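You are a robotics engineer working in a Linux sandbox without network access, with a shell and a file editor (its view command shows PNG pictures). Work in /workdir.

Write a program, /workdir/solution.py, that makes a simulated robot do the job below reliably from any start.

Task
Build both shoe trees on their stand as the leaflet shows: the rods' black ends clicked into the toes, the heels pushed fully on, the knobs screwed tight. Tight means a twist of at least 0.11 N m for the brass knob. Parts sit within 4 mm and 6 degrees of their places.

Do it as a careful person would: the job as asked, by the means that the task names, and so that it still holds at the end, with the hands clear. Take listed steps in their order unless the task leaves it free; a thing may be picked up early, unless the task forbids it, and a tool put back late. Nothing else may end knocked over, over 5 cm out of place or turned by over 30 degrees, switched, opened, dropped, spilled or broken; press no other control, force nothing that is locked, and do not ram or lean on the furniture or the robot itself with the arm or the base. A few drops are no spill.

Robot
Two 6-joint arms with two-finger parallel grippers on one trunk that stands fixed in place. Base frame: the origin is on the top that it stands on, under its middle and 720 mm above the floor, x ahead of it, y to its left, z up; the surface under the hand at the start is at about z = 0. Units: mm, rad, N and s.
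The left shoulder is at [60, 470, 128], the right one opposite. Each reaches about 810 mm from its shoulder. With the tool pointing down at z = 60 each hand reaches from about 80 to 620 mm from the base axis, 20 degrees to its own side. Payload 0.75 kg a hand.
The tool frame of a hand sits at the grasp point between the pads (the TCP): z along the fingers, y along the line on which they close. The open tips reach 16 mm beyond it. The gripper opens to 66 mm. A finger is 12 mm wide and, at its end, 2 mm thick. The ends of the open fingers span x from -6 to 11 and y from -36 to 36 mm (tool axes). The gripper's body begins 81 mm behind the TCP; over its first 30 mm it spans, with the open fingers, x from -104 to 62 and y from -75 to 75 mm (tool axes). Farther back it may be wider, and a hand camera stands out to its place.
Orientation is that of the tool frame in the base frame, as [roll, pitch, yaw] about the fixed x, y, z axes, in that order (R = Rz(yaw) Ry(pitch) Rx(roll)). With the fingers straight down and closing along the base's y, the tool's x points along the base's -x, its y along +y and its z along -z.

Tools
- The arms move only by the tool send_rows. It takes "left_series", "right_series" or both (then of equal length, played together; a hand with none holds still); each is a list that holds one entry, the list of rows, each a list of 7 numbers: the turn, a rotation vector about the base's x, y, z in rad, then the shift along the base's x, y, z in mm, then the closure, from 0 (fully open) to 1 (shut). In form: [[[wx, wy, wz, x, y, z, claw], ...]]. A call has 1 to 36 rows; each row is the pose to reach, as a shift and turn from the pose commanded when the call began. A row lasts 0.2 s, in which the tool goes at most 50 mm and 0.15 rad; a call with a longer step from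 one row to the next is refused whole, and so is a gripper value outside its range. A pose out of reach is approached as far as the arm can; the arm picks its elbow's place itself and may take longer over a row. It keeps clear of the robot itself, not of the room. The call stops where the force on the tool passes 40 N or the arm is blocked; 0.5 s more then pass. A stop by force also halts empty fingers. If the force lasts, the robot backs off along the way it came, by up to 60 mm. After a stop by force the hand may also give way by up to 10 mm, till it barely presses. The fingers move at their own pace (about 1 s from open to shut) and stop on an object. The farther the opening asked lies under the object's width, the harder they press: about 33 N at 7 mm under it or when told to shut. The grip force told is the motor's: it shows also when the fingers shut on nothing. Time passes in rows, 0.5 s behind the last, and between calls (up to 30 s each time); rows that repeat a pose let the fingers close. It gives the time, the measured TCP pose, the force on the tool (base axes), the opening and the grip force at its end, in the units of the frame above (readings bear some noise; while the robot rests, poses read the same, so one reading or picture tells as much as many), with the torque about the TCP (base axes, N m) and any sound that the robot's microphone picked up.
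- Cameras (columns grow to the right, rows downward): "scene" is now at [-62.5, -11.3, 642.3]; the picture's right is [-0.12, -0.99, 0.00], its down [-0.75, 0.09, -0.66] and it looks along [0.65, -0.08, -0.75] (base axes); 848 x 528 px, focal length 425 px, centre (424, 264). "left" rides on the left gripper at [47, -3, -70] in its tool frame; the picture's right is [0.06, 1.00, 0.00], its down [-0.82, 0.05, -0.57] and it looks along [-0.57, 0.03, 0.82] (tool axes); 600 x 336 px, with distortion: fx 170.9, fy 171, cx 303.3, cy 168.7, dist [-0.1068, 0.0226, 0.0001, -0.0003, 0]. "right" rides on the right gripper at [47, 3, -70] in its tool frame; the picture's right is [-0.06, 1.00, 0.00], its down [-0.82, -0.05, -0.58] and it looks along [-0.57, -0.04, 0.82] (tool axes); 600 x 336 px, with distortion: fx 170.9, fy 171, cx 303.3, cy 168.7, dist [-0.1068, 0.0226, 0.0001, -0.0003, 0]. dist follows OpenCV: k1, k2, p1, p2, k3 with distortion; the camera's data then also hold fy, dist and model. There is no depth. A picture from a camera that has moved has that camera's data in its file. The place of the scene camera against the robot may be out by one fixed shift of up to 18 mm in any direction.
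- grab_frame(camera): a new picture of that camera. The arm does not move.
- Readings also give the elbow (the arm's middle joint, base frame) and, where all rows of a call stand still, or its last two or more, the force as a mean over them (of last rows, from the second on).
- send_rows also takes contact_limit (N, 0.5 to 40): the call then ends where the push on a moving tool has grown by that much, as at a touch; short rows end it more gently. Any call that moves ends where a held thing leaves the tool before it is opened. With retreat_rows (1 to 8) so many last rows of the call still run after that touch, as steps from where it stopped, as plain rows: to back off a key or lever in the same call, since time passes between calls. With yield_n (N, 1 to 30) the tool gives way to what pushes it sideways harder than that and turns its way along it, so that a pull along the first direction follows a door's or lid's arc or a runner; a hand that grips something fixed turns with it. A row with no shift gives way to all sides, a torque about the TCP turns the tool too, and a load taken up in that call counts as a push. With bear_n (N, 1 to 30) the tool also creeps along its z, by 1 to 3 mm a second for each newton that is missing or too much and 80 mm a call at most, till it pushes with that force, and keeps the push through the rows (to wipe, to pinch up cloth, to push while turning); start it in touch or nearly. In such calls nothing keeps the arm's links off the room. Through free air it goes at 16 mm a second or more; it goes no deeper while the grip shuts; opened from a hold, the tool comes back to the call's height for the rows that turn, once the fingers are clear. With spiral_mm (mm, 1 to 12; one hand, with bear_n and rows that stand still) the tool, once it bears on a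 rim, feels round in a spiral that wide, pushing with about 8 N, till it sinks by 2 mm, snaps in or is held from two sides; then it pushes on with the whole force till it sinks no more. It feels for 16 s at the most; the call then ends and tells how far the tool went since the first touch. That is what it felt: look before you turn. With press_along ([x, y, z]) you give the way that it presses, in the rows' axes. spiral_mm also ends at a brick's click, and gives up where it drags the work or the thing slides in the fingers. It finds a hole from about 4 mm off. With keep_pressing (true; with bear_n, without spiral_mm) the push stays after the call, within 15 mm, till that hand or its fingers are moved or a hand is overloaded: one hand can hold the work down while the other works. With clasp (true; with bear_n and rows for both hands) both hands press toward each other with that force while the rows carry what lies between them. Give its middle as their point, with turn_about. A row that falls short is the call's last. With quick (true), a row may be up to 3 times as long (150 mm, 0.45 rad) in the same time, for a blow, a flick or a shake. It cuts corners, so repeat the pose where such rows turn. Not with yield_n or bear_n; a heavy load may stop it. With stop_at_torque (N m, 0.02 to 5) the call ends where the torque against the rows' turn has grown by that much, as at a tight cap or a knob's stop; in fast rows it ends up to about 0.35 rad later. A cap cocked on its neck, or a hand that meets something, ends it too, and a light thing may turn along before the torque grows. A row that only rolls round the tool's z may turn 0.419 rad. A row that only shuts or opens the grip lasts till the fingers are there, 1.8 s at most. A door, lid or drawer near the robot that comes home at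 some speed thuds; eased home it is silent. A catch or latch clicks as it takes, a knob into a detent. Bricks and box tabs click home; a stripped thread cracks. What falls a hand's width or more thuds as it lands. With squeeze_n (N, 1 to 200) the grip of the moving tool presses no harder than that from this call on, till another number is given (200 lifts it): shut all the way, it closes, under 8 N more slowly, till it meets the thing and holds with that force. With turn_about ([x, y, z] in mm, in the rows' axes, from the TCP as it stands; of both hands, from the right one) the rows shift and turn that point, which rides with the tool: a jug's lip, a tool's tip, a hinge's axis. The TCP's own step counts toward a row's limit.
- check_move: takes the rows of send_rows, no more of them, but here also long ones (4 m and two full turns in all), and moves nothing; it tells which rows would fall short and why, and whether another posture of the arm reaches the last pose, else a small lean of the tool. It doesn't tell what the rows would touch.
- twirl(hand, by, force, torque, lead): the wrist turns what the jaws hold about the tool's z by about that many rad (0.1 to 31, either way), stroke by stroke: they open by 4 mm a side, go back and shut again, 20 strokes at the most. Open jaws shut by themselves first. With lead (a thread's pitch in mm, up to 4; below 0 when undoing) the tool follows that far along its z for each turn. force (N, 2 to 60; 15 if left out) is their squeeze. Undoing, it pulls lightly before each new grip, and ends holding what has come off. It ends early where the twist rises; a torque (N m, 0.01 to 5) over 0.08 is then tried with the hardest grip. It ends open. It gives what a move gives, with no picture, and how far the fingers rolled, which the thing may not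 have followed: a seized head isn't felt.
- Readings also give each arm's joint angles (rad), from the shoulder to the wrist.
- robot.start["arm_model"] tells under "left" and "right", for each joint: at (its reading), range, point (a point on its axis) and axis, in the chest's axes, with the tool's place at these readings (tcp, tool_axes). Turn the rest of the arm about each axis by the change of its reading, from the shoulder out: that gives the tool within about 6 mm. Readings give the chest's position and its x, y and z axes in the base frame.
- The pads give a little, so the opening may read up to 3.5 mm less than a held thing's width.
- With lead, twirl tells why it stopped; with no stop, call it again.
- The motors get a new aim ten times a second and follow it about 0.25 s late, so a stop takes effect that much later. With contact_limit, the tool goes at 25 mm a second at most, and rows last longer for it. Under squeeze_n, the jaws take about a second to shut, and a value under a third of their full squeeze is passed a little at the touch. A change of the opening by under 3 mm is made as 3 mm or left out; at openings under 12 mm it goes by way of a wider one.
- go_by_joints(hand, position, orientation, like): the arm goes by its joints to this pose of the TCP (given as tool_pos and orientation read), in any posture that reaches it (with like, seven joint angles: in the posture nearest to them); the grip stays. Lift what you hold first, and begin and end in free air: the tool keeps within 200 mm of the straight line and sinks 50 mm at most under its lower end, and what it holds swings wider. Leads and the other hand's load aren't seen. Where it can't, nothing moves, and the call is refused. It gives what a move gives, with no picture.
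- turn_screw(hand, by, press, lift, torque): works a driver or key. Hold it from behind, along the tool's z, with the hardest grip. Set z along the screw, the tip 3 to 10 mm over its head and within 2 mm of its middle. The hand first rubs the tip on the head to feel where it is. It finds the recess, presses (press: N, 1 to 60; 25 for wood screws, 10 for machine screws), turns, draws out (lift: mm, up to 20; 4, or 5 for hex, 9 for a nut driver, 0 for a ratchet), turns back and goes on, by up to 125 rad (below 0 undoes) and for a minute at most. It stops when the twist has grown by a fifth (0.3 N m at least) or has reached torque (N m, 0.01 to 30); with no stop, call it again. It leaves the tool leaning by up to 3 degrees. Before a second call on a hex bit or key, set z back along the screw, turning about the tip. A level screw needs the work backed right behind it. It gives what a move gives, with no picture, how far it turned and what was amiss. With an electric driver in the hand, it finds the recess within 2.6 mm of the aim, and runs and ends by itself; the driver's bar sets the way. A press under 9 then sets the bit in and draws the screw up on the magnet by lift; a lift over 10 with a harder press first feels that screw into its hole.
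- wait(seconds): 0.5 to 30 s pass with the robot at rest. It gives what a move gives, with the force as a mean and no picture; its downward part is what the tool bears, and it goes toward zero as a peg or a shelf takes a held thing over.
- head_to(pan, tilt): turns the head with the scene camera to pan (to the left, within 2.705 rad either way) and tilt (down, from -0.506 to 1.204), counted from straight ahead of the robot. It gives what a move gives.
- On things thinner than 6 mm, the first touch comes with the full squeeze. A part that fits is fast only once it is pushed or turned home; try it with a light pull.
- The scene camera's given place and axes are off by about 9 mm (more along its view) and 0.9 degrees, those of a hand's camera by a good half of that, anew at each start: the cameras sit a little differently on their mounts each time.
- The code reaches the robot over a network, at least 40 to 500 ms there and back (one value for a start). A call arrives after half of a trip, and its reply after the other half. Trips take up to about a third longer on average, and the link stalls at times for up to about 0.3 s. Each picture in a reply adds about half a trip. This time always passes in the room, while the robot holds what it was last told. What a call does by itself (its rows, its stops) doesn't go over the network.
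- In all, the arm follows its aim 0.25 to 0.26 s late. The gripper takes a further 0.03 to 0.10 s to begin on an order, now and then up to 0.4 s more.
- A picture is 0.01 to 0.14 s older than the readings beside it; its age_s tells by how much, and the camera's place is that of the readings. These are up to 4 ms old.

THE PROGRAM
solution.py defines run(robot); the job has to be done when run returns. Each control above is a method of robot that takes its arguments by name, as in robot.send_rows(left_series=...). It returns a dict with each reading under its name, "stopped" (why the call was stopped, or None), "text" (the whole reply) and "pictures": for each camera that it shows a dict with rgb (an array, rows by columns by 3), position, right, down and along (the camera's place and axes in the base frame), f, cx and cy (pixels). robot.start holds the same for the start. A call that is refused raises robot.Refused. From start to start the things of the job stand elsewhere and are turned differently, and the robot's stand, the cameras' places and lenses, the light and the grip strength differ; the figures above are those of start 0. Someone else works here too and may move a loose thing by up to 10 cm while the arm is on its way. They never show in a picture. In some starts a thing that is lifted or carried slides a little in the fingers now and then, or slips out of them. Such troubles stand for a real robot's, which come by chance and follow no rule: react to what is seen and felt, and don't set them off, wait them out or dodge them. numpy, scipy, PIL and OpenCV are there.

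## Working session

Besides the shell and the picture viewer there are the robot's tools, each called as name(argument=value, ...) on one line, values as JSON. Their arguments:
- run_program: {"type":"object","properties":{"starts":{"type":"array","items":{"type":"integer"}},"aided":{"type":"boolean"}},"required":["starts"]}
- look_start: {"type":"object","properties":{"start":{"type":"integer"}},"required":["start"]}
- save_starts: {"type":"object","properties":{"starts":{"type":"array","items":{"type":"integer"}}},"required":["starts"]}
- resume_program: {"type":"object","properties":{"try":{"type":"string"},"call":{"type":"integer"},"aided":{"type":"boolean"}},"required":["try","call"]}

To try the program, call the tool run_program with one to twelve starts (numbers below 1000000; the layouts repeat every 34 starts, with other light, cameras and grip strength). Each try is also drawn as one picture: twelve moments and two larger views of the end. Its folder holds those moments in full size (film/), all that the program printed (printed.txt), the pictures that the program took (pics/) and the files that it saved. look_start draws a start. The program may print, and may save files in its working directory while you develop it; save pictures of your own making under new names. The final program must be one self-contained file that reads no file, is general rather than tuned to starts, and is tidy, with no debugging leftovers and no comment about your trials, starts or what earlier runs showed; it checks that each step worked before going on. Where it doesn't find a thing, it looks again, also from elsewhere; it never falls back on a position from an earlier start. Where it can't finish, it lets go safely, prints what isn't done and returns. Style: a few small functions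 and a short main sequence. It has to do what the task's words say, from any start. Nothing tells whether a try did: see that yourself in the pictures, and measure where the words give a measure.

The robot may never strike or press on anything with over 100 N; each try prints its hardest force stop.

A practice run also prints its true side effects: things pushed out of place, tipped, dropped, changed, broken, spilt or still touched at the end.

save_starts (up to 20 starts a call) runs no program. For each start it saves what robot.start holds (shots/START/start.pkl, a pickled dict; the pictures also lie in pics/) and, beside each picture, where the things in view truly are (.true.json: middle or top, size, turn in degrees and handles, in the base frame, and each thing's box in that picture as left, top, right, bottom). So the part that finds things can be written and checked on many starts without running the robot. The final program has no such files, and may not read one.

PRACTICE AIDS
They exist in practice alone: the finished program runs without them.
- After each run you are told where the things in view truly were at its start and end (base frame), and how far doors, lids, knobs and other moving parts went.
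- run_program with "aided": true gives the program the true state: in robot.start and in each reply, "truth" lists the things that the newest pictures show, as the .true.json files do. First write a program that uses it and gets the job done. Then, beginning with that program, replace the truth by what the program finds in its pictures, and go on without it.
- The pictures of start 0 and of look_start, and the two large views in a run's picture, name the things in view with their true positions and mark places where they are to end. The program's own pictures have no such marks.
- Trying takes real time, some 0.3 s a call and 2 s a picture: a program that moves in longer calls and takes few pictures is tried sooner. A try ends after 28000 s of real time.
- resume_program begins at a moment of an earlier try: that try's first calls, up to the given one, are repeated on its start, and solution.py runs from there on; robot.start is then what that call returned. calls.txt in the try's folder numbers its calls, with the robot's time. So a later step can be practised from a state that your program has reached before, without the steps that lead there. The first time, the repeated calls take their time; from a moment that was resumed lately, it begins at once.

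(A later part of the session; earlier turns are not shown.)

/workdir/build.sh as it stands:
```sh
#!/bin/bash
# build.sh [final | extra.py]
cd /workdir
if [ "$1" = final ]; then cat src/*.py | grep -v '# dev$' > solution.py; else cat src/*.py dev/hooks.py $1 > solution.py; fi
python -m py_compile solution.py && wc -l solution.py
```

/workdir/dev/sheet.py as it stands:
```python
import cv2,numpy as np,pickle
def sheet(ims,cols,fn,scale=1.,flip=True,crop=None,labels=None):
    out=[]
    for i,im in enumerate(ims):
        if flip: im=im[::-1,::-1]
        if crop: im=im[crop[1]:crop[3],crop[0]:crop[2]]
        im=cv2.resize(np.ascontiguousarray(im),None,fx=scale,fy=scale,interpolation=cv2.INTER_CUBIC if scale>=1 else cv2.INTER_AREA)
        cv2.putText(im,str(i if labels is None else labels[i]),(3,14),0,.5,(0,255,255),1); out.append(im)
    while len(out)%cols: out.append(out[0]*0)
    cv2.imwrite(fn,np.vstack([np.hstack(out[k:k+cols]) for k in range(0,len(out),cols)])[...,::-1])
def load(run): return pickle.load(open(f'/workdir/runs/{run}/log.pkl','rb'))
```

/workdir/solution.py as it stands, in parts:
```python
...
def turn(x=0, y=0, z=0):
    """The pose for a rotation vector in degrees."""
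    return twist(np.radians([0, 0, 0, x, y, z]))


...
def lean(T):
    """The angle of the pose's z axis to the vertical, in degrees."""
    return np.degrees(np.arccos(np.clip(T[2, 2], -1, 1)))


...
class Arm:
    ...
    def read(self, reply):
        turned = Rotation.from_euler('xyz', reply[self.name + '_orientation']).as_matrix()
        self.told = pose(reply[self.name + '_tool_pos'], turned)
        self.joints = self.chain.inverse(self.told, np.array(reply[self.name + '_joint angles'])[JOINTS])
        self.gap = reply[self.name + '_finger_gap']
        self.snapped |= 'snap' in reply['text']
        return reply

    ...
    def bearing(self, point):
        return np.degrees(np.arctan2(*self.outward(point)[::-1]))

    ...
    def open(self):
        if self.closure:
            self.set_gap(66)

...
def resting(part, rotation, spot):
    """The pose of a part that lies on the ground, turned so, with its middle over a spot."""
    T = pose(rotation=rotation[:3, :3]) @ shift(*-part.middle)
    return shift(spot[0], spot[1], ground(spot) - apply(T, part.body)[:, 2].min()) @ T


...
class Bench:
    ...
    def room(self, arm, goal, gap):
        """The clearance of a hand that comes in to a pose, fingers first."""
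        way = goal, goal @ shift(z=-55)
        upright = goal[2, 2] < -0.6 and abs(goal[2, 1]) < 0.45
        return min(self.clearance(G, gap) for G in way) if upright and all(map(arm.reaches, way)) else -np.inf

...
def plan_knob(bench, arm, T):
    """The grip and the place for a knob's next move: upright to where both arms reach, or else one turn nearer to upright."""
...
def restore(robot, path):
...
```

```bash
cd /workdir; cat src/a_geom.py src/b_models.py
```

```text
"""Builds two shoe trees on their stand: toes, rods, heels, knobs.

Poses are 4 x 4 matrices in the stand's frame (mm): the origin lies on the table
under the stand's middle, y points to the toes' tips and z up. Each arm is
calibrated to that frame by fitting the stand's edges in its camera's pictures.
"""
from contextlib import suppress

import cv2
import numpy as np
from numpy.linalg import inv, norm
from scipy.spatial.transform import Rotation

cv2.setNumThreads(1)


class Failed(Exception):
    """A step could not be done."""


# ---------------------------------------------------------------- poses

def pose(position=(0, 0, 0), rotation=np.eye(3)):
    T = np.eye(4)
    T[:3, :3], T[:3, 3] = rotation, position
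    return T


def shift(x=0, y=0, z=0):
    return pose((x, y, z))


def twist(step):
    """The pose for a shift and a rotation vector."""
    return pose(step[:3], cv2.Rodrigues(np.array(step[3:6], float))[0])


def turn(x=0, y=0, z=0):
    """The pose for a rotation vector in degrees."""
    return twist(np.radians([0, 0, 0, x, y, z]))


def about(point, T):
    """The motion T, done about a point."""
    return shift(*point) @ T @ inv(shift(*point))


def step_between(A, B):
    """The shift and the rotation vector from A to B, in the outer frame's axes."""
    return np.r_[B[:3, 3] - A[:3, 3], Rotation.from_matrix(B[:3, :3] @ A[:3, :3].T).as_rotvec()]


def stepped(T, step):
    return pose(T[:3, 3] + step[:3], twist(step)[:3, :3] @ T[:3, :3])


def apply(T, points):
    return np.asarray(points, float) @ T[:3, :3].T + T[:3, 3]


def unit(vectors):
    return vectors / (norm(vectors, axis=-1, keepdims=True) + 1e-12)


def heading(T):
    """How far the pose's y axis is turned from the frame's y, in degrees."""
    return np.degrees(np.arctan2(-T[0, 1], T[1, 1]))


def lean(T):
    """The angle of the pose's z axis to the vertical, in degrees."""
    return np.degrees(np.arccos(np.clip(T[2, 2], -1, 1)))


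def spread(*parts):
    """A covariance from (mm, degrees) pairs, each for three shifts and three turns."""
    sigmas = [np.broadcast_to(s, 3) * k for part in parts for s, k in zip(part, (1, np.pi / 180))]
    return np.diag(np.concatenate(sigmas) ** 2)


def hand(yaw=0, pitch=0, roll=0):
    """Fingers down, the camera looking along x turned by yaw; pitch lifts the fingers toward that side."""
    return turn(z=yaw) @ turn(x=roll) @ turn(y=180 - pitch)


FLAT = spread(((2, 2, 0.25), (0.2, 0.2, 3)))



# ---------------------------------------------------------------- shapes

# Edges are (points, directions, cues). A cue tells what is seen to the left of the direction.
BRIGHT, DARK, WOOD, PLAIN, CEDAR, BRASS, STEEL, YELLOW, PINE = range(9)

BOARD_TOP, STAND_TOP, RECESS_FLOOR = 9, 32.6, 26.6
BOARD = np.array([(x, y, BOARD_TOP) for x, y in ((-145, -420), (145, -420), (145, 420), (-145, 420))])
RECESS = [(31.2, 14.6), (32.9, 38), (34.4, 64), (31.5, 92.6), (23, 115), (15.7, 123.5)]
FENCE = [(-90, 132, 0), (90, 147, 48)]
CRADLES = [[(x - 11, y - 4, 0), (x + 11, y + 4, 24)] for x in (-75, -25, 25, 75) for y in (-280, -226)]
WALL, LEAFLETS = -630, 158
TREES = (50, -50)
BORES = (15, -15)
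TOE_BORE_HEIGHT, HEEL_BORE_HEIGHT, HEEL_HEIGHT, STUD_TOP = 20.3, 14, 44, 52
TOE_BACK, TOE_TO_HEEL = 16, 96.5


def line(a, b, cue, spacing=6):
    a, b = np.array(a, float), np.array(b, float)
    count = max(2, round(norm(b - a) / spacing))
    points = a + (b - a) * (np.arange(count)[:, None] + 0.5) / count
    return points, np.tile(unit(b - a), (count, 1)), np.full(count, cue)


def polyline(corners, cue, spacing=6):
    return joined(*(line(a, b, cue, spacing) for a, b in zip(corners, corners[1:])))


def joined(*edges):
    return tuple(np.concatenate(parts) for parts in zip(*edges))


def ring(middle, radius, axis, count=24):
    """Points round a frame axis, anticlockwise as seen from its positive end."""
    angles = np.arange(count) * 2 * np.pi / count
    flat = np.c_[np.zeros(count), np.cos(angles), np.sin(angles)]
    return np.array(middle, float) + radius * np.roll(flat, axis, 1)


def turned(axis, *profile):
    """A body of revolution about a frame axis, from (place, radius) pairs."""
    return np.vstack([ring(place * np.eye(3)[axis], radius, axis) for place, radius in profile])


def domed(*sections):
    """A body with a flat underside along y, from (place, half width, height) sections."""
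    arch = [(0.97, 0), *((np.cos(a) ** 0.74, 0.3 + 0.7 * np.sin(a) ** 0.94) for a in np.linspace(0, 1.57, 14))]
    return np.array([(side * u * w, y, v * h) for y, w, h in sections for u, v in arch for side in (-1, 1)])


def outline(body, eye, cue, spacing=3, without=None):
    """The silhouette of a convex body, less what overlaps another one."""
    along = unit(body.mean(0) - eye)
    right = unit(np.cross(along, np.eye(3)[np.abs(along).argmin()]))

    def flat(points):
        seen = (points - eye) @ np.array([right, np.cross(along, right), along]).T
        return np.float32(norm(body.mean(0) - eye) * seen[:, :2] / np.maximum(seen[:, 2:], 1))

    hull = cv2.convexHull(flat(body), clockwise=True, returnPoints=False)[:, 0]
    corners = body[np.r_[hull, hull[0]]]
    walked = np.r_[0, np.cumsum(norm(np.diff(flat(corners), axis=0), axis=1))]
    stops = np.arange(spacing / 2, walked[-1], spacing)
    k = np.searchsorted(walked, stops) - 1
    a, b = corners[k], corners[k + 1]
    points = a + (b - a) * ((stops - walked[k]) / np.diff(walked)[k])[:, None]
    keep = np.ones(len(k), bool)
    if without is not None:
        other = cv2.convexHull(flat(without))
        keep = np.array([cv2.pointPolygonTest(other, point, True) < -0.5 for point in flat(points).tolist()])
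    return points[keep], unit(b - a)[keep], np.full(keep.sum(), cue)


def bore(middle, radius, facing, eye, axis=1):
    """The dark mouth of a bore in a face that looks along a frame axis (facing 1) or against it (-1)."""
    points = ring(middle, radius, axis, 16)[::facing]
    edge = points, unit(np.roll(points, -1, 0) - np.roll(points, 1, 0)), np.full(len(points), DARK)
    return edge if facing * unit(eye - middle)[axis] > 0.25 else tuple(part[:0] for part in edge)


def stand_edges(eye):
    z = STAND_TOP
    edges = [line((100.3, -138, z), (100.3, 125, z), PINE if eye[0] < 100 else BRIGHT),
             line((-100.3, 125, z), (-100.3, -138, z), PINE if eye[0] > -100 else BRIGHT),
             line((-88, -150.3, z), (88, -150.3, z), PINE if eye[1] > -150 else BRIGHT, 4)]
    for a, b in zip(BOARD, np.roll(BOARD, -1, 0)):
        if np.cross(b - a, eye - a)[2] > 0:
            edges.append(line(a, b, DARK, 10))
    edges.append(line((-85, 132.5, 48), (85, 132.5, 48), BRIGHT) if eye[1] < 120 else
                 line((85, 147, 48), (-85, 147, 48), BRIGHT))
    for x in TREES:
        rim = [(x - w, y, z) for w, y in RECESS[::-1]] + [(x + w, y, z) for w, y in RECESS]
        edges.append(polyline(rim, DARK))
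    return joined(*edges)


def ground(points):
    """The height of the stand, the board or the table under points."""
    x, y = np.abs(np.asarray(points).T[:2])
    return np.select([(x < 100) & (y < 150), (x < 145) & (y < 420)], [STAND_TOP, BOARD_TOP], 0)


def outside(points, body):
    """How far points lie outside the box round a body."""
    return np.maximum(np.min(body, 0) - points, points - np.max(body, 0)).max(-1)


def hand_points(gap):
    """Points on the fingers, the camera and the front of the hand, in the tool's frame."""
    sections = (16, -1.3, 8, 2), (5, -5, 10, 8), (-5, -9, 12, 13), (-25, -16, 16, 24)
    fingers = [(x, gap / 2 + y, z) for z, *xs, thickness in sections for x in xs for y in (0, thickness)]
    body = [(x, y, -81) for x in (-104, -62, -20, 20, 62) for y in (20, 75)]
    half = np.array([*fingers, (64, 25, -58), (80, 25, -77), *body])
    return np.vstack([half, half * (1, -1, 1)])


def finger_rim(side, gap):
    """A finger's outline as its camera sees it, in the tool's frame: outer side, tip, inner side."""
    rim = [(15.6, 260, -25), (15.6, 23.5, -25), (12.1, 13, -5), (8.5, 2, 16), (7.5, 0, 16), (-1.3, 0, 16),
           (-20.9, 5.3, -40), (-33, 8.6, -75), (-33, 260, -75)]
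    return (np.array(rim) + (0, gap / 2 + 0.15, 0)) * (1, side, 1)


def finger_edges(gap):
    rims = [finger_rim(side, gap)[2:7][::side] for side in (-1, 1)]
    return joined(*(polyline(rim, DARK, 2.5) for rim in rims))


class Toe:
    """Its frame: the middle of the back face's lower edge, y to the tip."""
    name, cue = 'toe', CEDAR
    middle, rests, width, opening = np.array([0, 48, 19]), [np.eye(4)], 63, 66
    grips = [shift(0, 24, 14) @ hand(-90 * side, pitch * side) @ shift(-3, 0, -16)
             for side in (1, -1) for pitch in (20, 35, 5, -15)]
    body = domed((0.6, 28.9, 54.7), (24, 31.3, 49.8), (49, 32.9, 41.8), (75, 30.3, 32),
                 (97.5, 23, 25.8), (109.5, 12.5, 19.9), (115, 4.5, 16.5))

    @classmethod
    def edges(cls, eye):
        return joined(outline(cls.body, eye, CEDAR), *(bore((x, 0, TOE_BORE_HEIGHT), 3.8, -1, eye) for x in BORES))


class SeatedToe(Toe):
    """The recess hides its foot."""

    @classmethod
    def edges(cls, eye):
        edges = Toe.edges(eye)
        return [values[edges[0][:, 2] > 8] for values in edges]


class Rod:
    """Its frame: the shoulder between the steel and the black end, y to the black end."""
    name, cue = 'rod', STEEL
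    middle, rests, width, opening = np.array([0, -44, 0]), [np.eye(4)], 10, 28
    grips = [shift(y=y) @ hand(90, 15) @ shift(-3, 0, depth - 16) for depth in (8, 3.3) for y in (-50, -40, -60)]
    steel = turned(1, (-96, 3.7), (-95, 4.6), (0, 4.6))
    tip = turned(1, (0, 3.5), (19.5, 3.5), (20, 3))
    body = np.vstack([steel, tip])

    @classmethod
    def edges(cls, eye):
        steel = outline(cls.steel, eye, STEEL, 0.7, cls.tip)
        keep = (steel[0][:, 1] < -94.9) | (np.arange(len(steel[0])) % 6 == 0)
        return joined([part[keep] for part in steel], outline(cls.tip, eye, DARK, 1.5, cls.steel))

    @classmethod
    def steel_edges(cls, eye):
        return outline(cls.steel, eye, STEEL, 2)

    @classmethod
    def tip_edges(cls, eye):
        return outline(cls.tip, eye, PLAIN, 0.8, cls.steel)


class RoddedToe(Toe):
    """A seated toe with its two rods."""

    @classmethod
    def edges(cls, eye):
        rods = [outline(Rod.steel + (x, 1.5, TOE_BORE_HEIGHT), eye, STEEL, 2) for x in BORES]
        edges = joined(outline(cls.body, eye, CEDAR), *rods)
        return [values[edges[0][:, 2] > 8] for values in edges]


class Heel:
    """Its frame: the middle of its underside, y to the face with the bores."""
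    name, cue = 'heel', CEDAR
    middle, rests, width, opening = np.array([0, 2, 22]), [np.eye(4)], 52, 66
    grips = [shift(0, 8 * (yaw % 180 > 0), 22) @ hand(yaw, pitch) @ shift(-3, 0, -16)
             for pitch in sorted(range(-40, 50, 10), key=abs) for yaw in (90, -90, 0, 180)]
    plan = [(26, 26), *((26 * np.cos(a), -26 * np.sin(a)) for a in np.linspace(0, np.pi, 25)), (-26, 26)]
    body = np.array([(x, y, z) for x, y in plan for z in (0, HEEL_HEIGHT)])
    stud = turned(2, (HEEL_HEIGHT + 1, 2.4), (HEEL_HEIGHT + 7.5, 2.4))

    @classmethod
    def edges(cls, eye):
        stud = outline(cls.stud, eye, YELLOW, 2, None if eye[2] > HEEL_HEIGHT else cls.body)
        bores = (bore((x, 26, HEEL_BORE_HEIGHT), 5.6, 1, eye) for x in BORES)
        return joined(outline(cls.body, eye, CEDAR, 3, None), stud, *bores)


class Knob:
    """Its frame: the mouth of its thread, z to the top of its head."""
    name, cue = 'knob', BRASS
    middle, width, opening = np.array([0, 0, 13]), 23, 46
    rests = [np.eye(4), turn(x=180), *(turn(z=yaw) @ turn(x=90) for yaw in range(0, 360, 24))]
    grips = [shift(z=14.5) @ hand(yaw, pitch) @ shift(-3, 0, -12.5)
             for pitch in sorted(range(-170, 190, 10), key=abs) for yaw in range(0, 360, 30)]
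    grips += [shift(z=11) @ turn(y=90) @ hand(yaw, pitch) @ shift(-3, 0, -12.5)
              for pitch in range(0, 360, 15) for yaw in (90, -90)]
    screwing_grips = [shift(z=4) @ hand(yaw) @ shift(z=-16) for yaw in range(0, 360, 30)]
    head = turned(2, (9, 10.5), (10.5, 11.4), (19.3, 11.4), (22, 9.5))
    neck = turned(2, (0, 6.6), (9, 6.6))
    body = np.vstack([head, neck])

    @classmethod
    def edges(cls, eye):
        return joined(outline(cls.head, eye, YELLOW, 1.5, cls.neck), outline(cls.neck, eye, YELLOW, 1, cls.head),
                      bore(np.zeros(3), 2.6, -1, eye, 2))
```

```bash
cd /workdir; cat src/c_view.py src/d_chain.py src/f_find.py; cat dev/hooks.py
```

```text
# ---------------------------------------------------------------- pictures

def ramp(values, low, high):
    return np.clip((values - low) / (high - low), 0, 1)


class Picture:
    """A picture with its lens, its camera's pose and maps of what each pixel may be."""

    def __init__(self, data):
        axes = np.array([data['right'], data['down'], data['along']]).T
        self.pose = pose(data['position'], Rotation.from_matrix(axes).as_matrix())
        self.focal = np.array([data['f'], data.get('fy', data['f'])])
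        self.middle = np.array([data['cx'], data['cy']])
        self.dist = np.array(data.get('dist', np.zeros(5)))[:2]
        rgb = cv2.GaussianBlur(data['rgb'].astype(np.float32), (0, 0), 0.6)
        self.rgb = rgb * self.white_balance(rgb)
        self.maps = self.materials(cv2.GaussianBlur(self.rgb, (0, 0), 0.7))
        self.free = np.ones(rgb.shape[:2], np.uint8)

    @staticmethod
    def white_balance(rgb):
        pixels = rgb[::4, ::4].reshape(-1, 3)
        pixels = pixels[(pixels.mean(1) > 55) & (pixels.max(1) < 250)]
        tints = pixels / pixels.mean(1, keepdims=True)
        tint = np.ones(3)
        for width in (0.3, 0.15, 0.08):
            near = norm(tints - tint, axis=1) < width
            if near.sum() > 50:
                tint = np.median(tints[near], axis=0)
        return (1 / tint).astype(np.float32)

    @staticmethod
    def materials(rgb):
        r, g, b = np.moveaxis(rgb, 2, 0)
        total = r + g + b + 15
        wood = ramp((r - b) / total, 0.035, 0.1)
        redness = (r - 1.8 * g + 0.8 * b) / total
        cedar = wood * ramp(redness, 0.015, 0.05) * ramp(-redness, -0.36, -0.28)
        brass = ramp((g - b) / total, 0.17, 0.25) * ramp(-redness, 0.01, 0.06)
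        light = np.log(total) * 1.5
        steel, yellow = light - 1.5 * wood, 4 * (g - b) / total
        return np.dstack([light, -light, wood, -wood, cedar, brass, steel, yellow, light + wood])

    def pixels(self, points):
        """Where points given in the camera's frame are seen."""
        flat = points[..., :2] / np.maximum(points[..., 2:], 1e-3)
        r2 = np.minimum((flat ** 2).sum(-1, keepdims=True), 9)
        return flat * (1 + self.dist[0] * r2 + self.dist[1] * r2 ** 2) * self.focal + self.middle

    def project(self, points):
        return self.pixels(apply(inv(self.pose), points))

    def rays(self, pixels):
        bent = (np.asarray(pixels, float) - self.middle) / self.focal
        flat = bent
        for _ in range(20):
            r2 = (flat ** 2).sum(-1, keepdims=True)
            flat = (flat + bent / (1 + self.dist[0] * r2 + self.dist[1] * r2 ** 2)) / 2
        return unit(np.concatenate([flat, np.ones_like(r2)], -1)) @ self.pose[:3, :3].T

    def on_level(self, pixels, z):
        rays, eye = self.rays(pixels), self.pose[:3, 3]
        return eye + rays * (z - eye[2]) / np.minimum(rays[..., 2:], -1e-3)

    @staticmethod
    def sample(image, pixels):
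        grid = np.clip(pixels, -5, 2000).reshape(len(pixels), -1, 2).astype(np.float32)
        return cv2.remap(image, grid, None, cv2.INTER_LINEAR).reshape(*pixels.shape[:-1], -1)

    def sees(self, pixels):
        u, v = np.moveaxis(np.rint(np.clip(pixels, 0, 2000)).astype(int), -1, 0)
        rows, columns = self.free.shape
        inside = (u > 2) & (u < columns - 3) & (v > 2) & (v < rows - 3)
        return inside & (self.free[v * inside, u * inside] > 0)

    def hide(self, outline, margin=3):
        """Leaves what lies within an outline of pixels out of later fits."""
        outline = [np.int32(np.clip(outline, -3000, 3000))]
        cv2.fillPoly(self.free, outline, 0)
        cv2.polylines(self.free, outline, True, 0, 2 * margin + 1)

    def cover(self, part, T, margin=3):
        self.hide(cv2.convexHull(np.float32(self.project(apply(T, part.body)))), margin)

    def from_above(self, image, xs, ys, z):
        """A map of the picture laid out on a level, with x down its rows."""
        pixels = self.project(np.stack(np.broadcast_arrays(xs[:, None], ys, z), -1))
        return self.sample(np.ascontiguousarray(image), pixels)[..., 0] * self.sees(pixels)

    def find_edges(self, pixels, normals, cues, reach):
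        """Looks along each normal for the edge that has its cue on the inner side."""
        steps = np.arange(-np.ceil(reach.max()) - 3, np.ceil(reach.max()) + 3.1, 0.5)
        line = pixels[:, None] + steps[:, None] * normals[:, None]
        beside = (normals[:, ::-1] * [1.2, -1.2])[:, None]
        colour = sum(self.sample(self.rgb, line + k * beside) for k in (-1, 0, 1)) / 3
        cue = np.zeros(line.shape[:2])
        for kind in np.unique(cues):
            layer = np.ascontiguousarray(self.maps[..., kind])
            cue[cues == kind] = self.sample(layer, line[cues == kind])[..., 0]
        slope = norm(colour[:, 5:-3] - colour[:, 3:-5], axis=2)
        contrast = np.clip(cue[:, :-8] - cue[:, 8:], 0, 1)
        offsets = steps[4:-4]
        peak = (slope >= np.roll(slope, 1, 1)) & (slope >= np.roll(slope, -1, 1))
        peak &= (np.abs(offsets) <= reach[:, None]) & (contrast > 0.1) & (slope > 3)
        score = peak * contrast * np.sqrt(slope) * np.exp(-(offsets / reach[:, None]) ** 2)
        best, rows = np.clip(score.argmax(1), 1, len(offsets) - 2), np.arange(len(pixels))
        a, b, c = (slope[rows, best + k] for k in (-1, 0, 1))
        offset = offsets[best] + 0.5 * np.clip((a - c) / (2 * (a - 2 * b + c) - 1e-9), -1, 1)
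        found = pixels + offset[:, None] * normals
        return found, (score[rows, best] > 0) & self.sees(found)


class Fit:
    """Fits a model's edges to a picture.

    `place(x)` is the model's pose in the camera's frame; x has a Gaussian prior.
    `edges(eye)` gives points, directions and cues of the edges seen from `eye`.
    `share` is the part of the visible edge points that were found where the fit puts them.
    """

    def __init__(self, picture, edges, place, mean, cov, start=None):
        self.x, self.cov = np.array(mean if start is None else start, float), cov
        self.share, self.count = 0.0, 0
        prior, delta = inv(cov), np.sqrt(np.diag(cov)) * 1e-3
        for narrowing in (1, 0.6, 0.35, 0.2, 0.1, 0):
            T = place(self.x)
            points, directions, cues = edges(inv(T)[:3, 3])
            pixels = picture.pixels(apply(T, points))
            seen = picture.sees(pixels) & (apply(T, points)[:, 2] > 15)
            if seen.sum() < 6:
                return
            points, directions, cues, pixels = points[seen], directions[seen], cues[seen], pixels[seen]
            normals = unit(picture.pixels(apply(T, points + directions)) - pixels)[:, ::-1] * [-1, 1]
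            moved = [picture.pixels(apply(place(self.x + d), points)) - pixels for d in np.diag(delta)]
            J = (np.array(moved) * normals).sum(2).T / delta
            reach = np.clip(3 * np.sqrt(((J @ cov) * J).sum(1)), 2.5, 30)
            reach = np.maximum(narrowing * reach, 2.5)
            found, valid = picture.find_edges(pixels, normals, cues, reach)
            gaps, step = ((found - pixels) * normals).sum(1), np.zeros(len(mean))
            noise = 0.3 ** 2 * (1 + valid.sum() / 20)
            for width in (3, 1.5, 1, 1, 1):
                weights = valid / (1 + ((gaps - J @ step) / (width * reach / 5)) ** 2) / noise
                self.cov = inv(prior + (J.T * weights) @ J)
                step = self.cov @ (J.T @ (weights * gaps) - prior @ (self.x - mean))
            self.x = self.x + step
        good = valid & (np.abs(gaps - J @ step) < 1)
        self.share, self.count = good.mean(), int(good.sum())
        self.trace = pixels, found, good  # dev


# ---------------------------------------------------------------- arms

JOINTS = [0, 1, 3, 4, 5, 6]


class Chain:
    """An arm's kinematics as its motors read them, in the base frame."""

    def __init__(self, model, chest):
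        self.zero = np.array(model['at'])[JOINTS]
        self.limits = np.array(model['range'])[JOINTS]
        self.points = np.array(model['point'])[JOINTS] + chest
        self.axes = unit(np.array(model['axis'])[JOINTS])
        axes = Rotation.from_matrix(np.array(model['tool_axes']).T).as_matrix()
        self.tool = pose(np.add(model['tcp'], chest), axes)
        self.shoulder = self.points[1]

    def forward(self, joints, jacobian=False):
        T, points, axes = np.eye(4), [], []
        for point, axis, angle in zip(self.points, self.axes, joints - self.zero):
            points.append(T[:3, :3] @ point + T[:3, 3])
            axes.append(T[:3, :3] @ axis)
            R = cv2.Rodrigues(axis * angle)[0]
            T = T @ pose(point - R @ point, R)
        T = T @ self.tool
        return (T, np.c_[np.cross(axes, T[:3, 3] - points), axes].T) if jacobian else T

    def inverse(self, goal, joints):
        for _ in range(30):
            T, J = self.forward(joints, True)
            change = np.linalg.solve(J, step_between(T, goal))
            joints = joints + change / max(1, norm(change) / 0.3)
            if norm(change) < 1e-3:
                break
        return joints

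    def facing(self, goal):
        """A relaxed posture that is turned toward the goal."""
        now, wanted = (np.arctan2(*(T[:3, 3] - self.shoulder)[1::-1]) for T in (self.tool, goal))
        return np.array([self.zero[0] + self.axes[0, 2] * (wanted - now), 0.1, 1.5, 0, 1.5, 0])

    def elbow(self, joints):
        return apply(self.forward(np.r_[joints[:2], self.zero[2:]]) @ inv(self.tool), self.points[2])

    def comfortable(self, joints):
        inside = (joints > self.limits[:, 0] + 0.06) & (joints < self.limits[:, 1] - 0.06)
        wrist = apply(self.forward(joints) @ inv(self.tool), self.points[4])
        return inside.all() and abs(joints[3]) < 1.7 and joints[4] > 0.3 and norm(wrist - self.shoulder) < 592


class Calibration:
    """What the readings miss: joint offsets, the arm's foot in the stand's frame, the camera's mount."""

    def __init__(self, chain, mount, stand):
        self.chain, self.mount_as_told = chain, mount
        self.foot_as_told = inv(stand) @ shift(*chain.shoulder)
        self.x = np.zeros(24)
        self.cov = spread((0.008, 2.2), (18, 1.2), (4, 0.5), (0.3, 0.06))
        self.slack = self.cov[18:, 18:].copy()

    def base(self, x):
        return self.foot_as_told @ twist(x[6:12]) @ shift(*-self.chain.shoulder)

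    def mount(self, x):
        return twist(x[12:18] * [1, 1, 1, 0, 0, 0]) @ self.mount_as_told @ twist(x[12:18] * [0, 0, 0, 1, 1, 1])

    def tool(self, joints, x=None):
        x = self.x if x is None else x
        return self.base(x) @ self.chain.forward(joints + x[:6]) @ twist(x[18:])

    def camera(self, joints, x=None):
        return self.tool(joints, x) @ self.mount(self.x if x is None else x)

    def joints(self, goal, near=None):
        goal = inv(self.base(self.x)) @ goal
        joints = self.chain.inverse(goal, self.chain.facing(goal) if near is None else near + self.x[:6])
        return (joints - self.x[:6] + np.pi) % (2 * np.pi) - np.pi

    def forget_slack(self):
        """The last six numbers are the play of a single pose."""
        self.x[18:], self.cov[18:], self.cov[:, 18:] = 0, 0, 0
        self.cov[18:, 18:] = self.slack

    def update(self, picture, edges, place, nudges):
        """Fits from each of the nudged starts and takes the best fit over if it is good."""
        self.forget_slack()
        fits = [Fit(picture, edges, place, self.x, self.cov, self.x + nudge) for nudge in nudges]
        fit = max(fits, key=lambda fit: fit.count)
        if fit.share > 0.4 and fit.count >= 20:
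            self.x, self.cov = fit.x, fit.cov
        self.x[18:] = 0
        return fit

    def fit_fingers(self, picture, gap):
        return self.update(picture, lambda eye: finger_edges(gap), lambda x: inv(self.mount(x)), [0])

    def fit_stand(self, picture):
        unsure = np.sqrt(np.diag(self.cov)[3:6]).max() > 0.02
        nudges = [0] + [sign * 0.06 * np.eye(24)[k] for k in (3, 4, 5) for sign in (-1, 1) if unsure]
        return self.update(picture, stand_edges, lambda x: inv(self.camera(picture.joints, x)), nudges)


# ---------------------------------------------------------------- finding things

def fit_pose(picture, edges, T, cov, middle=(0, 0, 0), frame=np.eye(4)):
    """Refines a pose given in `frame`; `cov` is about the point `middle`, in that frame's axes."""
    pivot = shift(*apply(T, middle))
    before, after = inv(picture.pose) @ frame @ pivot, inv(pivot) @ T
    fit = Fit(picture, edges, lambda x: before @ twist(x) @ after, np.zeros(6), cov)
    fit.pose = pivot @ twist(fit.x) @ after
    return fit


def fit_part(picture, part, T, cov, frame=np.eye(4)):
    return fit_pose(picture, part.edges, T, cov, part.middle, frame)


def fit_stand(picture):
    """The stand's pose in the base frame, as the scene camera has it."""
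    xs, ys = np.arange(100, 600, 2.0), np.arange(-500, 500, 2.0)
    pine = picture.maps[..., WOOD] - picture.maps[..., CEDAR] - picture.maps[..., BRASS]
    mask = cv2.morphologyEx(np.uint8(picture.from_above(pine, xs, ys, 25) > 0.4), cv2.MORPH_OPEN, np.ones((9, 9)))
    contours = cv2.findContours(mask, cv2.RETR_EXTERNAL, cv2.CHAIN_APPROX_NONE)[0]
    if not contours:
        return None
    (v, u), _, angle = cv2.minAreaRect(max(contours, key=cv2.contourArea))
    guess = shift(xs[0] + 2 * u, ys[0] + 2 * v) @ turn(z=-((angle + 45) % 90 - 45))
    fits = [fit_pose(picture, stand_edges, shift(z=z) @ guess, spread((9, 1.5))) for z in (0, -15, 15)]
    fit = max(fits, key=lambda fit: fit.count)
    return fit.pose if fit.share > 0.5 else None


def find_stand(robot):
    for pan, tilt in (None, None), (0, 0.9), (0.3, 1), (-0.3, 1):
        if pan is not None:
            robot.head_to(pan=pan, tilt=tilt)
        T = fit_stand(grab(robot, 'scene'))
        if T is not None:
            return shift(*T[:2, 3]) @ turn(z=heading(T))
    raise Failed('the stand was not found')


def resting(part, rotation, spot):
    """The pose of a part that lies on the ground, turned so, with its middle over a spot."""
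    T = pose(rotation=rotation[:3, :3]) @ shift(*-part.middle)
    return shift(spot[0], spot[1], ground(spot) - apply(T, part.body)[:, 2].min()) @ T


def spot_of(part, T):
    return apply(T, part.middle)


def nearest_first(part, poses, point):
    return sorted(poses, key=lambda T: norm(spot_of(part, T) - point))


def on_table(point):
    return -290 < point[0] < 175 and abs(point[1]) < 600


def patches(picture, part):
    """Rough poses for the patches that have the part's colour and about its size."""
    mask = np.uint8(cv2.GaussianBlur(picture.maps[..., part.cue], (0, 0), 1) > 0.3) & picture.free
    _, labels, stats, middles = cv2.connectedComponentsWithStats(mask)
    spots = []
    for k in np.flatnonzero(stats[:, cv2.CC_STAT_AREA] > 20)[1:]:
        spot = picture.on_level(middles[k], 25)
        spot = picture.on_level(middles[k], ground(spot) + part.middle[2])
        shape = cv2.convexHull(np.float32(picture.project(apply(resting(part, np.eye(4), spot), part.body))))
        size = stats[k, cv2.CC_STAT_AREA] / max(cv2.contourArea(shape), 1)
        if on_table(spot) and 0.3 < size < 1.5:
            spots.append(spot)
        elif on_table(spot) and 1.5 <= size < 3.5:
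            pixels = np.float32(np.argwhere(labels == k)[:, ::-1])
            halves = cv2.kmeans(pixels, 2, None, (cv2.TERM_CRITERIA_MAX_ITER, 10, 0), 2, cv2.KMEANS_PP_CENTERS)[2]
            spots += list(picture.on_level(halves, spot[2]))
    return [shift(*spot - part.middle) for spot in spots]


def rod_likeness(picture, poses):
    """How much the picture shows a bar with a black end at each of these poses."""
    places = [(8, 5), (8, 14), (8, 28), (11, -110), *((11, y) for y in range(-6, -95, -11))]
    pattern = np.array([[(side * x, y, 0, 1) for side in (-1, 0, 1)] for x, y in places])
    pixels = picture.project(np.einsum('nij,psj->npsi', poses[:, :3], pattern))
    left, middle, right = np.moveaxis(picture.sample(picture.maps, pixels)[..., [BRIGHT, WOOD]], 2, 0)
    steel = np.median(middle[:, 4:], axis=1, keepdims=True)
    way = unit(steel - np.median(np.concatenate([left[:, 4:], right[:, 4:]], 1), axis=1, keepdims=True))
    stands_out = np.minimum(((middle - left) * way).sum(2), ((middle - right) * way).sum(2))
    bar = np.sort((stands_out * picture.sees(pixels).all(2))[:, 4:], axis=1)[:, 1:7].mean(1)
    ends = ((steel - middle[:, 3:4]) * way).sum(2)[:, 0]
    around = np.c_[(left + right)[:, :2, 0].mean(1) / 2, middle[:, 2, 0], steel[:, 0, 0] - 0.7]
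    black = around.min(1) - middle[:, :2, 0].max(1)
    return np.minimum(bar, 2 * ends).clip(0) * black.clip(0) * (1 - steel[:, 0, 1]) * (1 - middle[:, 0, 1])


def bars(picture):
    """Rough poses for the rods: dark spots from which a bar leads away."""
    xs, ys = np.arange(-290, 175, 2.0), np.arange(-600, 300, 2.0)
    light = picture.from_above(picture.maps[..., BRIGHT], xs, ys, 23)
    dark = cv2.GaussianBlur(light, (0, 0), 4) - cv2.GaussianBlur(light, (0, 0), 1.5)
    peaks = (dark > 0.05) & (dark == cv2.dilate(dark, np.ones((5, 5)))) & (cv2.erode(light, np.ones((7, 7))) > 0)
    turns = np.array([turn(z=yaw) @ shift(y=y) for yaw in range(0, 360, 3) for y in (-6, -11)])
    found = []
    for row, column in np.argwhere(peaks):
        poses = shift(xs[row], ys[column], 23) @ turns
        scores = rod_likeness(picture, poses)
        found.append((scores.max(), poses[scores.argmax()]))
    rods = []
    for score, T in sorted(found, key=lambda item: -item[0]):
        apart = [np.abs(apply(inv(other), spot_of(Rod, T)) - Rod.middle)[:2] > (15, 90) for other in rods]
        if score > 0.05 and on_table(spot_of(Rod, T)) and all(map(any, apart)):
            rods.append(T)
    return rods


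def sightings(picture, part):
    return bars(picture) if part is Rod else patches(picture, part)


def overlap(picture, part, T):
    """How well the part's silhouette at a pose agrees with the patch of its colour (0 to 1)."""
    pixels = picture.project(apply(T, part.body))
    drawn = cv2.fillConvexPoly(np.zeros_like(picture.free), cv2.convexHull(np.int32(np.rint(pixels))), 1)
    around = cv2.dilate(drawn, np.ones((15, 15))) & picture.free
    coloured = np.uint8(picture.maps[..., part.cue] > 0.3) & around
    return (drawn & coloured).sum() / max(((drawn | coloured) & around).sum(), 1)


def guesses(picture, part, rough):
    """The poses worth fitting for a part that was sighted roughly."""
    spot = spot_of(part, rough)
    if part is Rod:
        flanks = apply(rough, [[(x, y, 0) for y in range(-90, 0, 2)] for x in (-8, 8)])
        wood = picture.sample(picture.maps, picture.project(flanks))[..., WOOD]
        on_rests = ground(spot) == BOARD_TOP and (wood > 0.5).sum(1).min() >= 3
        return [shift(*picture.on_level(picture.project(spot), ground(spot) + (14 if on_rests else 5)) - spot) @ rough]
    poses = []
    for rest in part.rests:
        turns = [resting(part, turn(z=yaw) @ rest, spot) for yaw in range(0, 360, 20)]
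        poses += sorted(turns, key=lambda T: -overlap(picture, part, T))[:5]
    return poses


def recognise(picture, part, rough):
    """Fits a part that was sighted roughly, lying flat or else leaning. Gives its pose, or None."""
    fits = []
    for guess in guesses(picture, part, rough):
        loose = fit_part(picture, part, guess, spread(((4, 4, 3), (5, 5, 8))))
        fits.append(fit_part(picture, part, loose.pose, spread((2, 3))))
        flat = shift(*spot_of(part, loose.pose)[:2] - spot_of(part, guess)[:2]) @ guess
        yaw = np.degrees(step_between(guess, loose.pose)[5])
        flat = about(spot_of(part, flat), turn(z=yaw)) @ flat
        fits.append(fit_part(picture, part, flat, FLAT))
        fits[-1].share += 0.15
    fit = max(fits, key=lambda fit: fit.share * (fit.count > 25))
    note('best', fit)  # dev
    return fit.pose if fit.share > 0.65 and fit.count > 25 else None


def meeting(pictures, spots):
    """The point nearest to the lines of sight through a spot of each picture."""
    eyes = [picture.pose[:3, 3] for picture in pictures]
    across = [np.eye(3) - np.outer(ray, ray) for ray in unit(np.subtract(spots, eyes))]
    return np.linalg.solve(sum(across), sum(plane @ eye for plane, eye in zip(across, eyes)))


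def recognise_knob(pictures, spots):
    """Tells from two low views how a knob lies. Gives its pose, or None."""
    spot = meeting(pictures, spots)
    guesses = [shift(*spot) @ rest @ shift(*-Knob.middle) for rest in Knob.rests]
    trials = [[fit_part(picture, Knob, T, spread((2, (0.2, 0.2, 6)))) for picture in pictures] for T in guesses]
    fits = max(trials, key=lambda fits: sum(fit.share for fit in fits))
    note('knob shares', str(np.round([[fit.share for fit in fits] for fits in trials], 2).T.tolist()))  # dev
    if min(fit.share for fit in fits) < 0.55:
        return None
    between = stepped(fits[0].pose, step_between(fits[0].pose, fits[1].pose) / 2)
    return resting(Knob, between, meeting(pictures, [spot_of(Knob, fit.pose) for fit in fits]))


# ======== development hooks ========
import pickle as _pk, traceback as _tb, os as _os, time as _tm
np.set_printoptions(precision=1, suppress=True, linewidth=200)
_OUT = open('log.txt', 'w'); _ST = dict(depth=0, calls=0, t=0., pics=[], robot=None)
def _f(v):
    if isinstance(v, np.ndarray) and v.shape == (4, 4):
        R = v[:3, :3]
        return '<%.1f %.1f %.1f | h%.1f z(%.1f %.1f %s)>' % (*v[:3, 3], heading(v), *np.degrees(np.arcsin(np.clip(R[:2, 2], -1, 1))), '+' if R[2, 2] > 0 else '-')
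    if isinstance(v, Fit): return 'Fit(%.2f n%d %s %s)' % (v.share, v.count, _f(getattr(v, 'pose', '')), v.x * [1, 1, 1, 57.3, 57.3, 57.3] if len(v.x) == 6 else '')
    if isinstance(v, type): return v.__name__
    if isinstance(v, Arm): return v.name
    if isinstance(v, Picture): return 'pic%s' % getattr(v, 'n', '')
    if isinstance(v, (list, tuple)): return '[' + ' '.join(_f(x) for x in v[:8]) + ']'
    if isinstance(v, np.ndarray): return str(v) if v.size <= 8 else 'arr'
    if isinstance(v, (float, np.floating)): return '%.2f' % v
    if isinstance(v, (int, str, bool, np.bool_, np.integer)) or v is None: return str(v)
    return ''
def note(*a): print('%d %.0fs' % (_ST['calls'], _ST['t']), ' ' * _ST['depth'] + ' '.join(_f(x) for x in a), file=_OUT, flush=True)
def _loud(e): note('   !', str(e))
_finit = Failed.__init__
Failed.__init__ = lambda s, *a: (Exception.__init__(s, *a), _loud(s))[0]
def _trace(owner, name, enter=False, extra=None):
    d = owner if isinstance(owner, dict) else None
    if (name not in d) if d is not None else not hasattr(owner, name): return
    fn = d[name] if d is not None else getattr(owner, name)
    def w(*a, **k):
        if enter: note('>', name, *a)
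        _ST['depth'] += 1
        try: r = fn(*a, **k)
        finally: _ST['depth'] -= 1
        if not _ST.get('mute'): note(name, *(() if enter else a), '->', r, *(extra(a, k, r) if extra else ()))
        return r
    if d is not None: d[name] = w
    else: setattr(owner, name, w)
class _Proxy:
    def __init__(s, r): s._r = r; s.start = r.start; s.Refused = r.Refused
    def __getattr__(s, n):
        fn = getattr(s._r, n)
        def w(**k):
            r = fn(**k)
            if n == 'check_move':
                _ST['calls'] += 1
                if 'short' in r['text']: note('  # check', r['text'][:110])
                return r
            _ST['calls'] += 1; _ST['t'] = r.get('time', _ST['t']); _ST['last'] = r
            opts = {a: b for a, b in k.items() if 'series' not in a}
            tail = [l for l in r['text'].split('\n') if l.strip() and not l.startswith(('time', 'left', 'right', 'chest', 'head', 'stops so far', 'hardest press'))]
            if n != 'grab_frame' and (r.get('stopped') or tail and tail != _ST.get('plain') or set(opts) - {'squeeze_n', 'seconds'}):
                note('  #', n, str(opts), 'STOP' if r.get('stopped') else '', ' / '.join(tail)[:400], str([a for a, b in r.items() if not a.startswith(('time', 'left', 'right', 'chest', 'head', 'text', 'stop', 'pictures', 'truth'))])[:200])
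            if 'truth' in r: _ST['truth'] = r['truth']
            return r
        return w
_grab = grab
def grab(robot, camera):
    r = robot.grab_frame(camera=camera); d = r['pictures'][camera]; p = Picture(d); p.n = len(_ST['pics']); p.traces = []; p.cam = camera
    _flush(); _ST['pics'].append(p); p.data = d; p.truth = r.get('truth'); return p
def _flush():
    for p in _ST['pics']:
        if p is not None:
            _pk.dump(dict(data=p.data, cam=p.cam, pose=p.pose, tool=getattr(p, 'tool', None), joints=getattr(p, 'joints', None), free=np.packbits(p.free), traces=p.traces[-4:], t=_ST['t'], truth=p.truth), open('p%03d.pkl' % p.n, 'wb'))
    _ST['pics'][:] = [None] * len(_ST['pics'])
_init = Fit.__init__
def _fit(s, picture, *a, **k):
    _init(s, picture, *a, **k)
    if hasattr(s, 'trace') and hasattr(picture, 'traces') and not _ST.get('mute'): picture.traces.append(s.trace)
Fit.__init__ = _fit
def _muted(name):
    if name not in globals(): return
    fn = globals()[name]
    def w(*a, **k):
        m = _ST.get('mute'); _ST['mute'] = True
        try: r = fn(*a, **k)
        finally: _ST['mute'] = m
        if name == 'recognise' and r is not None: fit_part(a[0], a[1], r, spread((.3, .3)))
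        return r
    globals()[name] = w
def _where(a, k, r):
    arm = a[0]; e = step_between(a[1], arm.pose) * [1, 1, 1, 57.3, 57.3, 57.3]
    return 'err', e, 'F', np.array(_ST['last'].get(arm.name + '_force', [0.]), float), 'gap', arm.gap
_G = globals()
for _n in ('recognise', 'fit_stand'): _muted(_n)
_muted('recognise_knob')
for _n in ('fit_part', 'sightings', 'recognise', 'recognise_knob', 'find_stand', 'rod_guesses'): _trace(_G, _n)
_trace(Bench, 'anchor')
for _n in ('calibrate', 'seat_toe', 'fit_rod', 'insert_rod', 'mount_heel', 'start_knob', 'tighten_knob', 'fetch_knob', 'true_up'): _trace(_G, _n, True)
for _n in ('move', 'settle'): _trace(Arm, _n, extra=_where)
_trace(Arm, 'set_gap', extra=lambda a, k, r: ('gap', a[0].gap, 'N', r[a[0].name + '_grip_force']))
if 0: _trace(Arm, 'press', extra=lambda a, k, r: (a[0].pose, 'F', np.array(_ST['last'].get(a[0].name + '_force', [0.]), float), 'gap', a[0].gap))
for _n in ('fit_stand', 'fit_fingers'): _trace(Calibration, _n)
for _n in ('find', 'take', 'examine', 'clear', 'press'): _trace(Bench, _n, True)
for _n in ('choose',): _trace(Bench, _n)
_send = Arm.send; _SENDS = []
def _s(self, aims, *a, **k):
    a0, q0 = self.aim, self.joints; r = _send(self, aims, *a, **k)
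    _SENDS.append(dict(arm=self.name, call=_ST['calls'], a0=a0, q0=q0, aim=aims[-1], q=self.joints, doubt=self.doubt.copy(), sag=self.sag.copy(), F=r[self.name + '_force'], M=r[self.name + '_torque'], k=k, n=len(aims), gap=self.gap, J=self.chain.forward(self.joints, True)[1], lag0=self.lag(self.joints, 0), text=r['text']))
    return r
Arm.send = _s
def _plain(o):
    if isinstance(o, (Bench, Arm, Chain, Calibration)): return {'__': type(o).__name__, **{k: _plain(v) for k, v in vars(o).items() if k not in ('robot', 'arms', 'hold', 'other')}}
    return o
def checkpoint(bench, name, **extra):
    d = _plain(bench); d['placed'] = {(k[0].__name__, *k[1:]): T for k, T in bench.placed.items()}; d['loose'] = []; d['extra'] = extra; d['time'] = _ST['t']
    _pk.dump(d, open('cp_%s.pkl' % name, 'wb')); note('CHECKPOINT', name, 'call', _ST['calls'])
def restore(robot, path):
    def build(d):
        o = object.__new__(_G[d['__']])
        for k, v in d.items(): setattr(o, k, build(v) if isinstance(v, dict) and '__' in v else v)
        return o
    b = build(_pk.load(open(path, 'rb'))); b.placed = {(_G[k[0]], *k[1:]): T for k, T in b.placed.items()}
    b.sighted, b.misses, b.hemmed_in = [], 0, []; b.left.snapped = b.right.snapped = False; vars(b).setdefault('knack', np.array([.7, 0, -.5]))
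    b.robot = b.left.robot = b.right.robot = robot; b.arms = b.left, b.right; b.left.hold = b.right.hold = None; b.left.other, b.right.other = b.right, b.left
    return b
def truth(kind, T, picture=None):
    things = _ST.get('truth')
    if not things: return
    things = things['things'] if isinstance(things, dict) else things
    stand = [t for t in things if t['name'] == 'shoe tree stand']
    if stand: _ST['stand'] = stand[0]
    stand = _ST.get('stand'); S = inv(shift(*stand['centre'][:2]) @ turn(z=(stand['yaw'] + 45) % 90 - 45))
    mine = apply(T, dict(rod=(0, -38, 0), heel=(0, 0, 26), knob=(0, 0, 11), toe=(0, 57.5, 26))[kind])
    near = sorted(((norm(apply(S, t['centre']) - mine), k) for k, t in enumerate(things) if kind in t['name']))
    if near:
        t = things[near[0][1]]; note('TRUTH', kind, 'true', apply(S, t['centre']), 'mine-true', mine - apply(S, t['centre']), 'yaw', t.get('yaw'), 'tilt', t.get('tilt'), 'stand', str(stand['centre']), stand['yaw'], T)
_run = run
def run(robot):
    try: (_G.get('dev_run') or _run)(_Proxy(robot))
    except Exception: note(_tb.format_exc()); print(_tb.format_exc()[-400:])
    _pk.dump(_SENDS, open('sends.pkl', 'wb')); _flush(); note('END cpu', _tm.process_time())

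def resume(robot, pattern):
    import glob
    def off(path):
        d = _pk.load(open(path, 'rb'))
        return sum(norm(d[n]['told'][:3, 3] - robot.start[n + '_tool_pos']) for n in ('left', 'right')) + abs(d.get('time', 0) - robot.start['time'])
    path = min(sorted(glob.glob('/workdir/runs/' + pattern), reverse=True), key=off)
    note('RESUMED', path, off(path)); return restore(robot, path), path
```

```bash
cd /workdir; cat dev/core.py | head -60; ls runs/025_start43 | grep -v '^p[0-9]' ; cat /tmp/ed.py; cat dev/one.py
```

```text
import glob,sys,pickle
sys.path.insert(0,'/workdir/dev')
from sheet import *
_src={f.split('/')[-1]:open(f).read() for f in sorted(glob.glob('/workdir/src/*.py'))}
for k in sorted(_src): exec(compile(_src[k],k,'exec'))
np.set_printoptions(precision=2,suppress=True,linewidth=170)
def reading(r,n): return pose(r[n+'_tool_pos'],Rotation.from_euler('xyz',r[n+'_orientation']).as_matrix())
def show(rgb,traces,sc=2):
    im=cv2.resize(np.uint8(np.clip(rgb,0,255)),None,fx=sc,fy=sc,interpolation=cv2.INTER_CUBIC)
    for px,found,good in traces:
        for u,g in zip(px,good):
            if np.abs(u).max()<3000: cv2.circle(im,tuple(np.int32((u+.5)*sc*16-8)),10,(0,255,0) if g else (255,0,0),-1,cv2.LINE_AA,4)
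    return im
def oldmask(p,gap):
    h=(gap-66)*.86
    p.hide([(0,168),(130,168),(238-h,136),(252-h,138),(210-h*1.8,275),(170-h*2,336),(0,336)],6); p.hide([(600,170),(470,175),(360+h,138),(348+h,142),(385+h*1.8,285),(420+h*2,336),(600,336)],6)
def replay(run,name,stand=shift(345,-25,0),verbose=False):
    s,L=load(run); ch=Chain(s['arm_model'][name],np.array([0,0,128.]))
    mount=inv(reading(s,name))@Picture(s['pictures'][name]).pose; cal=Calibration(ch,mount,stand); out={}
    for rnd in (0,1):
      if rnd: cal.cov=cal.cov*9+Calibration(ch,mount,stand).cov*.002
      for i,l in enumerate(L):
        if l['cam']!=name: continue
        p=Picture(l['pic']); q=ch.inverse(p.pose@inv(mount),l['q']); p.gap=l['r'][name+'_finger_gap']; oldmask(p,p.gap)
        p.free[cv2.dilate(p.maps[...,CEDAR],np.ones((5,5)))>.7]=0
        before=cal.camera(q); p.joints=q
        f=cal.fit_stand(p); p.pose=cal.camera(q); p.fit=f; p.q=q; p.tool=cal.tool(q)
        p.free[:]=1; oldmask(p,p.gap)
        if verbose and not rnd: print(i,round(f.share,2),f.count,step_between(before,p.pose)*[1,1,1,57,57,57])
        out[i]=p
    return cal,out
calls.txt
cp_one0.pkl
cp_one1.pkl
cp_one2.pkl
cp_one3.pkl
cp_one4.pkl
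cp_one5.pkl
cp_one6.pkl
cp_one7.pkl
film
film.png
log.txt
pics
printed.txt
sends.pkl
solution.py
import re
def sub(f,a,b,n=1):
    p='/workdir/src/'+f; s=open(p).read()
    assert s.count(a)>=1,(f,a)
    assert n==0 or s.count(a)==n,(f,a,s.count(a))
    open(p,'w').write(s.replace(a,b))
def between(f,a,b,new):
    p='/workdir/src/'+f; s=open(p).read(); i=s.index(a); j=s.index(b,i)
    open(p,'w').write(s[:i]+new+s[j:])
def dev_run(robot):
    bench = Bench(robot); k = int(abs(robot.start['right_tool_pos'][0] * 10)); x = TREES[k % 2]
    todo = [s for s in steps() if len(s) == 2 or s[2] == x]
    while todo:
        persist(bench, *todo[0][1:]); todo.pop(0); checkpoint(bench, 'one%d' % len(todo))
    print('tree', x, 'built at', _ST['t'])
    bench.clear(); bench.locate(bench.left)
    place = shift(x, TOE_BACK, RECESS_FLOOR); aside = (5, -6, 12, -9)[k // 2 % 4]
    hold = bench.take(bench.left, Toe, place, Toe.grips[0])
    hold.arm.glide([hold.tool(shift(dx, 0, z) @ place @ turn(z=-dx * .4)) for dx, z in ((0, 12), (aside, 12), (aside, 6))]); hold.release(); bench.clear()
    note('PERTURBED', aside)
    persist(bench, true_up, x); bench.clear(); print('trued at', _ST['t'])
    def second(bench):
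        bench.locate(bench.right); fetch_knob(bench)
    persist(bench, second); bench.clear()
```

```bash
cd /workdir; ./build.sh >/dev/null; mkdir -p /tmp/w && cd /tmp/w && cat > t1.py <<'EOF'
import sys,time
exec(open('/workdir/solution.py').read())
class R:
    Refused=RuntimeError
    def check_move(s,**k): return dict(text='ok')
b=restore(R(),'/workdir/runs/025_start43/cp_one0.pkl')
print(b.stand[:3,3])
_ST['mute']=True
for arm in b.arms:
  side=np.sign(arm.chain.shoulder[1])
  spots = np.array([(x, side * y, 0) for x, y in ((-20, 330), (20, 290), (-70, 290))])
  for spot in spots:
    out=[]
    for yaw in range(0,360,30):
        T=resting(Knob,turn(z=arm.bearing(spot)+90+yaw)@turn(x=90),spot)
        mouth=-T[:3,2]
        b.sighted=[];b.loose=[];t=time.time()
        try:
            g,p=plan_knob(b,arm,T); out.append('%d:%s(%.0f,%.0f)'%(yaw,'UP' if lean(p)<10 else '--',b.room(arm,T@g,46),b.room(arm,p@g,46)))
        except Failed: out.append('%d:X'%yaw)
    print(arm.name,spot,'bearing %.0f'%arm.bearing(spot),' '.join(out),flush=True)
T=resting(Knob,turn(z=arm.bearing(spot)+90)@turn(x=90),spot);print(-T[:3,2],arm.bearing(spot))
EOF
time python t1.py
```

```text
[328.7 -19.2   0. ]
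left [-20. 330.   0.] bearing -32 0:UP(14,19) 30:UP(10,20) 60:UP(10,20) 90:UP(10,20) 120:UP(16,20) 150:UP(17,19) 180:--(25,25) 210:UP(17,19) 240:UP(10,20) 270:UP(10,20) 300:UP(10,20) 330:UP(10,20)
left [ 20. 290.   0.] bearing -34 0:--(17,24) 30:UP(19,2) 60:UP(-1,20) 90:UP(10,20) 120:UP(10,20) 150:UP(14,19) 180:--(25,25) 210:UP(14,19) 240:UP(10,20) 270:UP(6,20) 300:UP(4,2) 330:UP(10,2)
left [-70. 290.   0.] bearing -44 0:--(24,24) 30:UP(10,20) 60:UP(10,20) 90:UP(10,20) 120:UP(10,20) 150:UP(17,19) 180:--(25,25) 210:UP(17,19) 240:UP(16,20) 270:UP(10,20) 300:UP(6,20) 330:UP(6,20)
right [ -20. -330.    0.] bearing 24 0:UP(4,9) 30:UP(3,16) 60:UP(13,9) 90:UP(11,9) 120:UP(5,16) 150:UP(8,9) 180:--(16,25) 210:UP(10,16) 240:UP(16,16) 270:UP(10,16) 300:UP(10,16) 330:UP(10,16)
right [  20. -290.    0.] bearing 27 0:--(8,27) 30:UP(6,16) 60:UP(4,16) 90:UP(4,16) 120:UP(3,16) 150:UP(9,9) 180:--(8,25) 210:UP(1,9) 240:UP(7,16) 270:UP(3,16) 300:UP(0,16) 330:UP(-0,16)
right [ -70. -290.    0.] bearing 36 0:--(3,25) 30:UP(2,16) 60:UP(4,16) 90:UP(9,16) 120:UP(7,16) 150:UP(7,16) 180:--(3,27) 210:UP(3,16) 240:UP(7,16) 270:UP(1,16) 300:UP(6,16) 330:UP(8,16)
[-0.8 -0.6 -0. ] 36.274120678986975
real	1m27.456s
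user	1m26.984s
sys	0m0.304s
```

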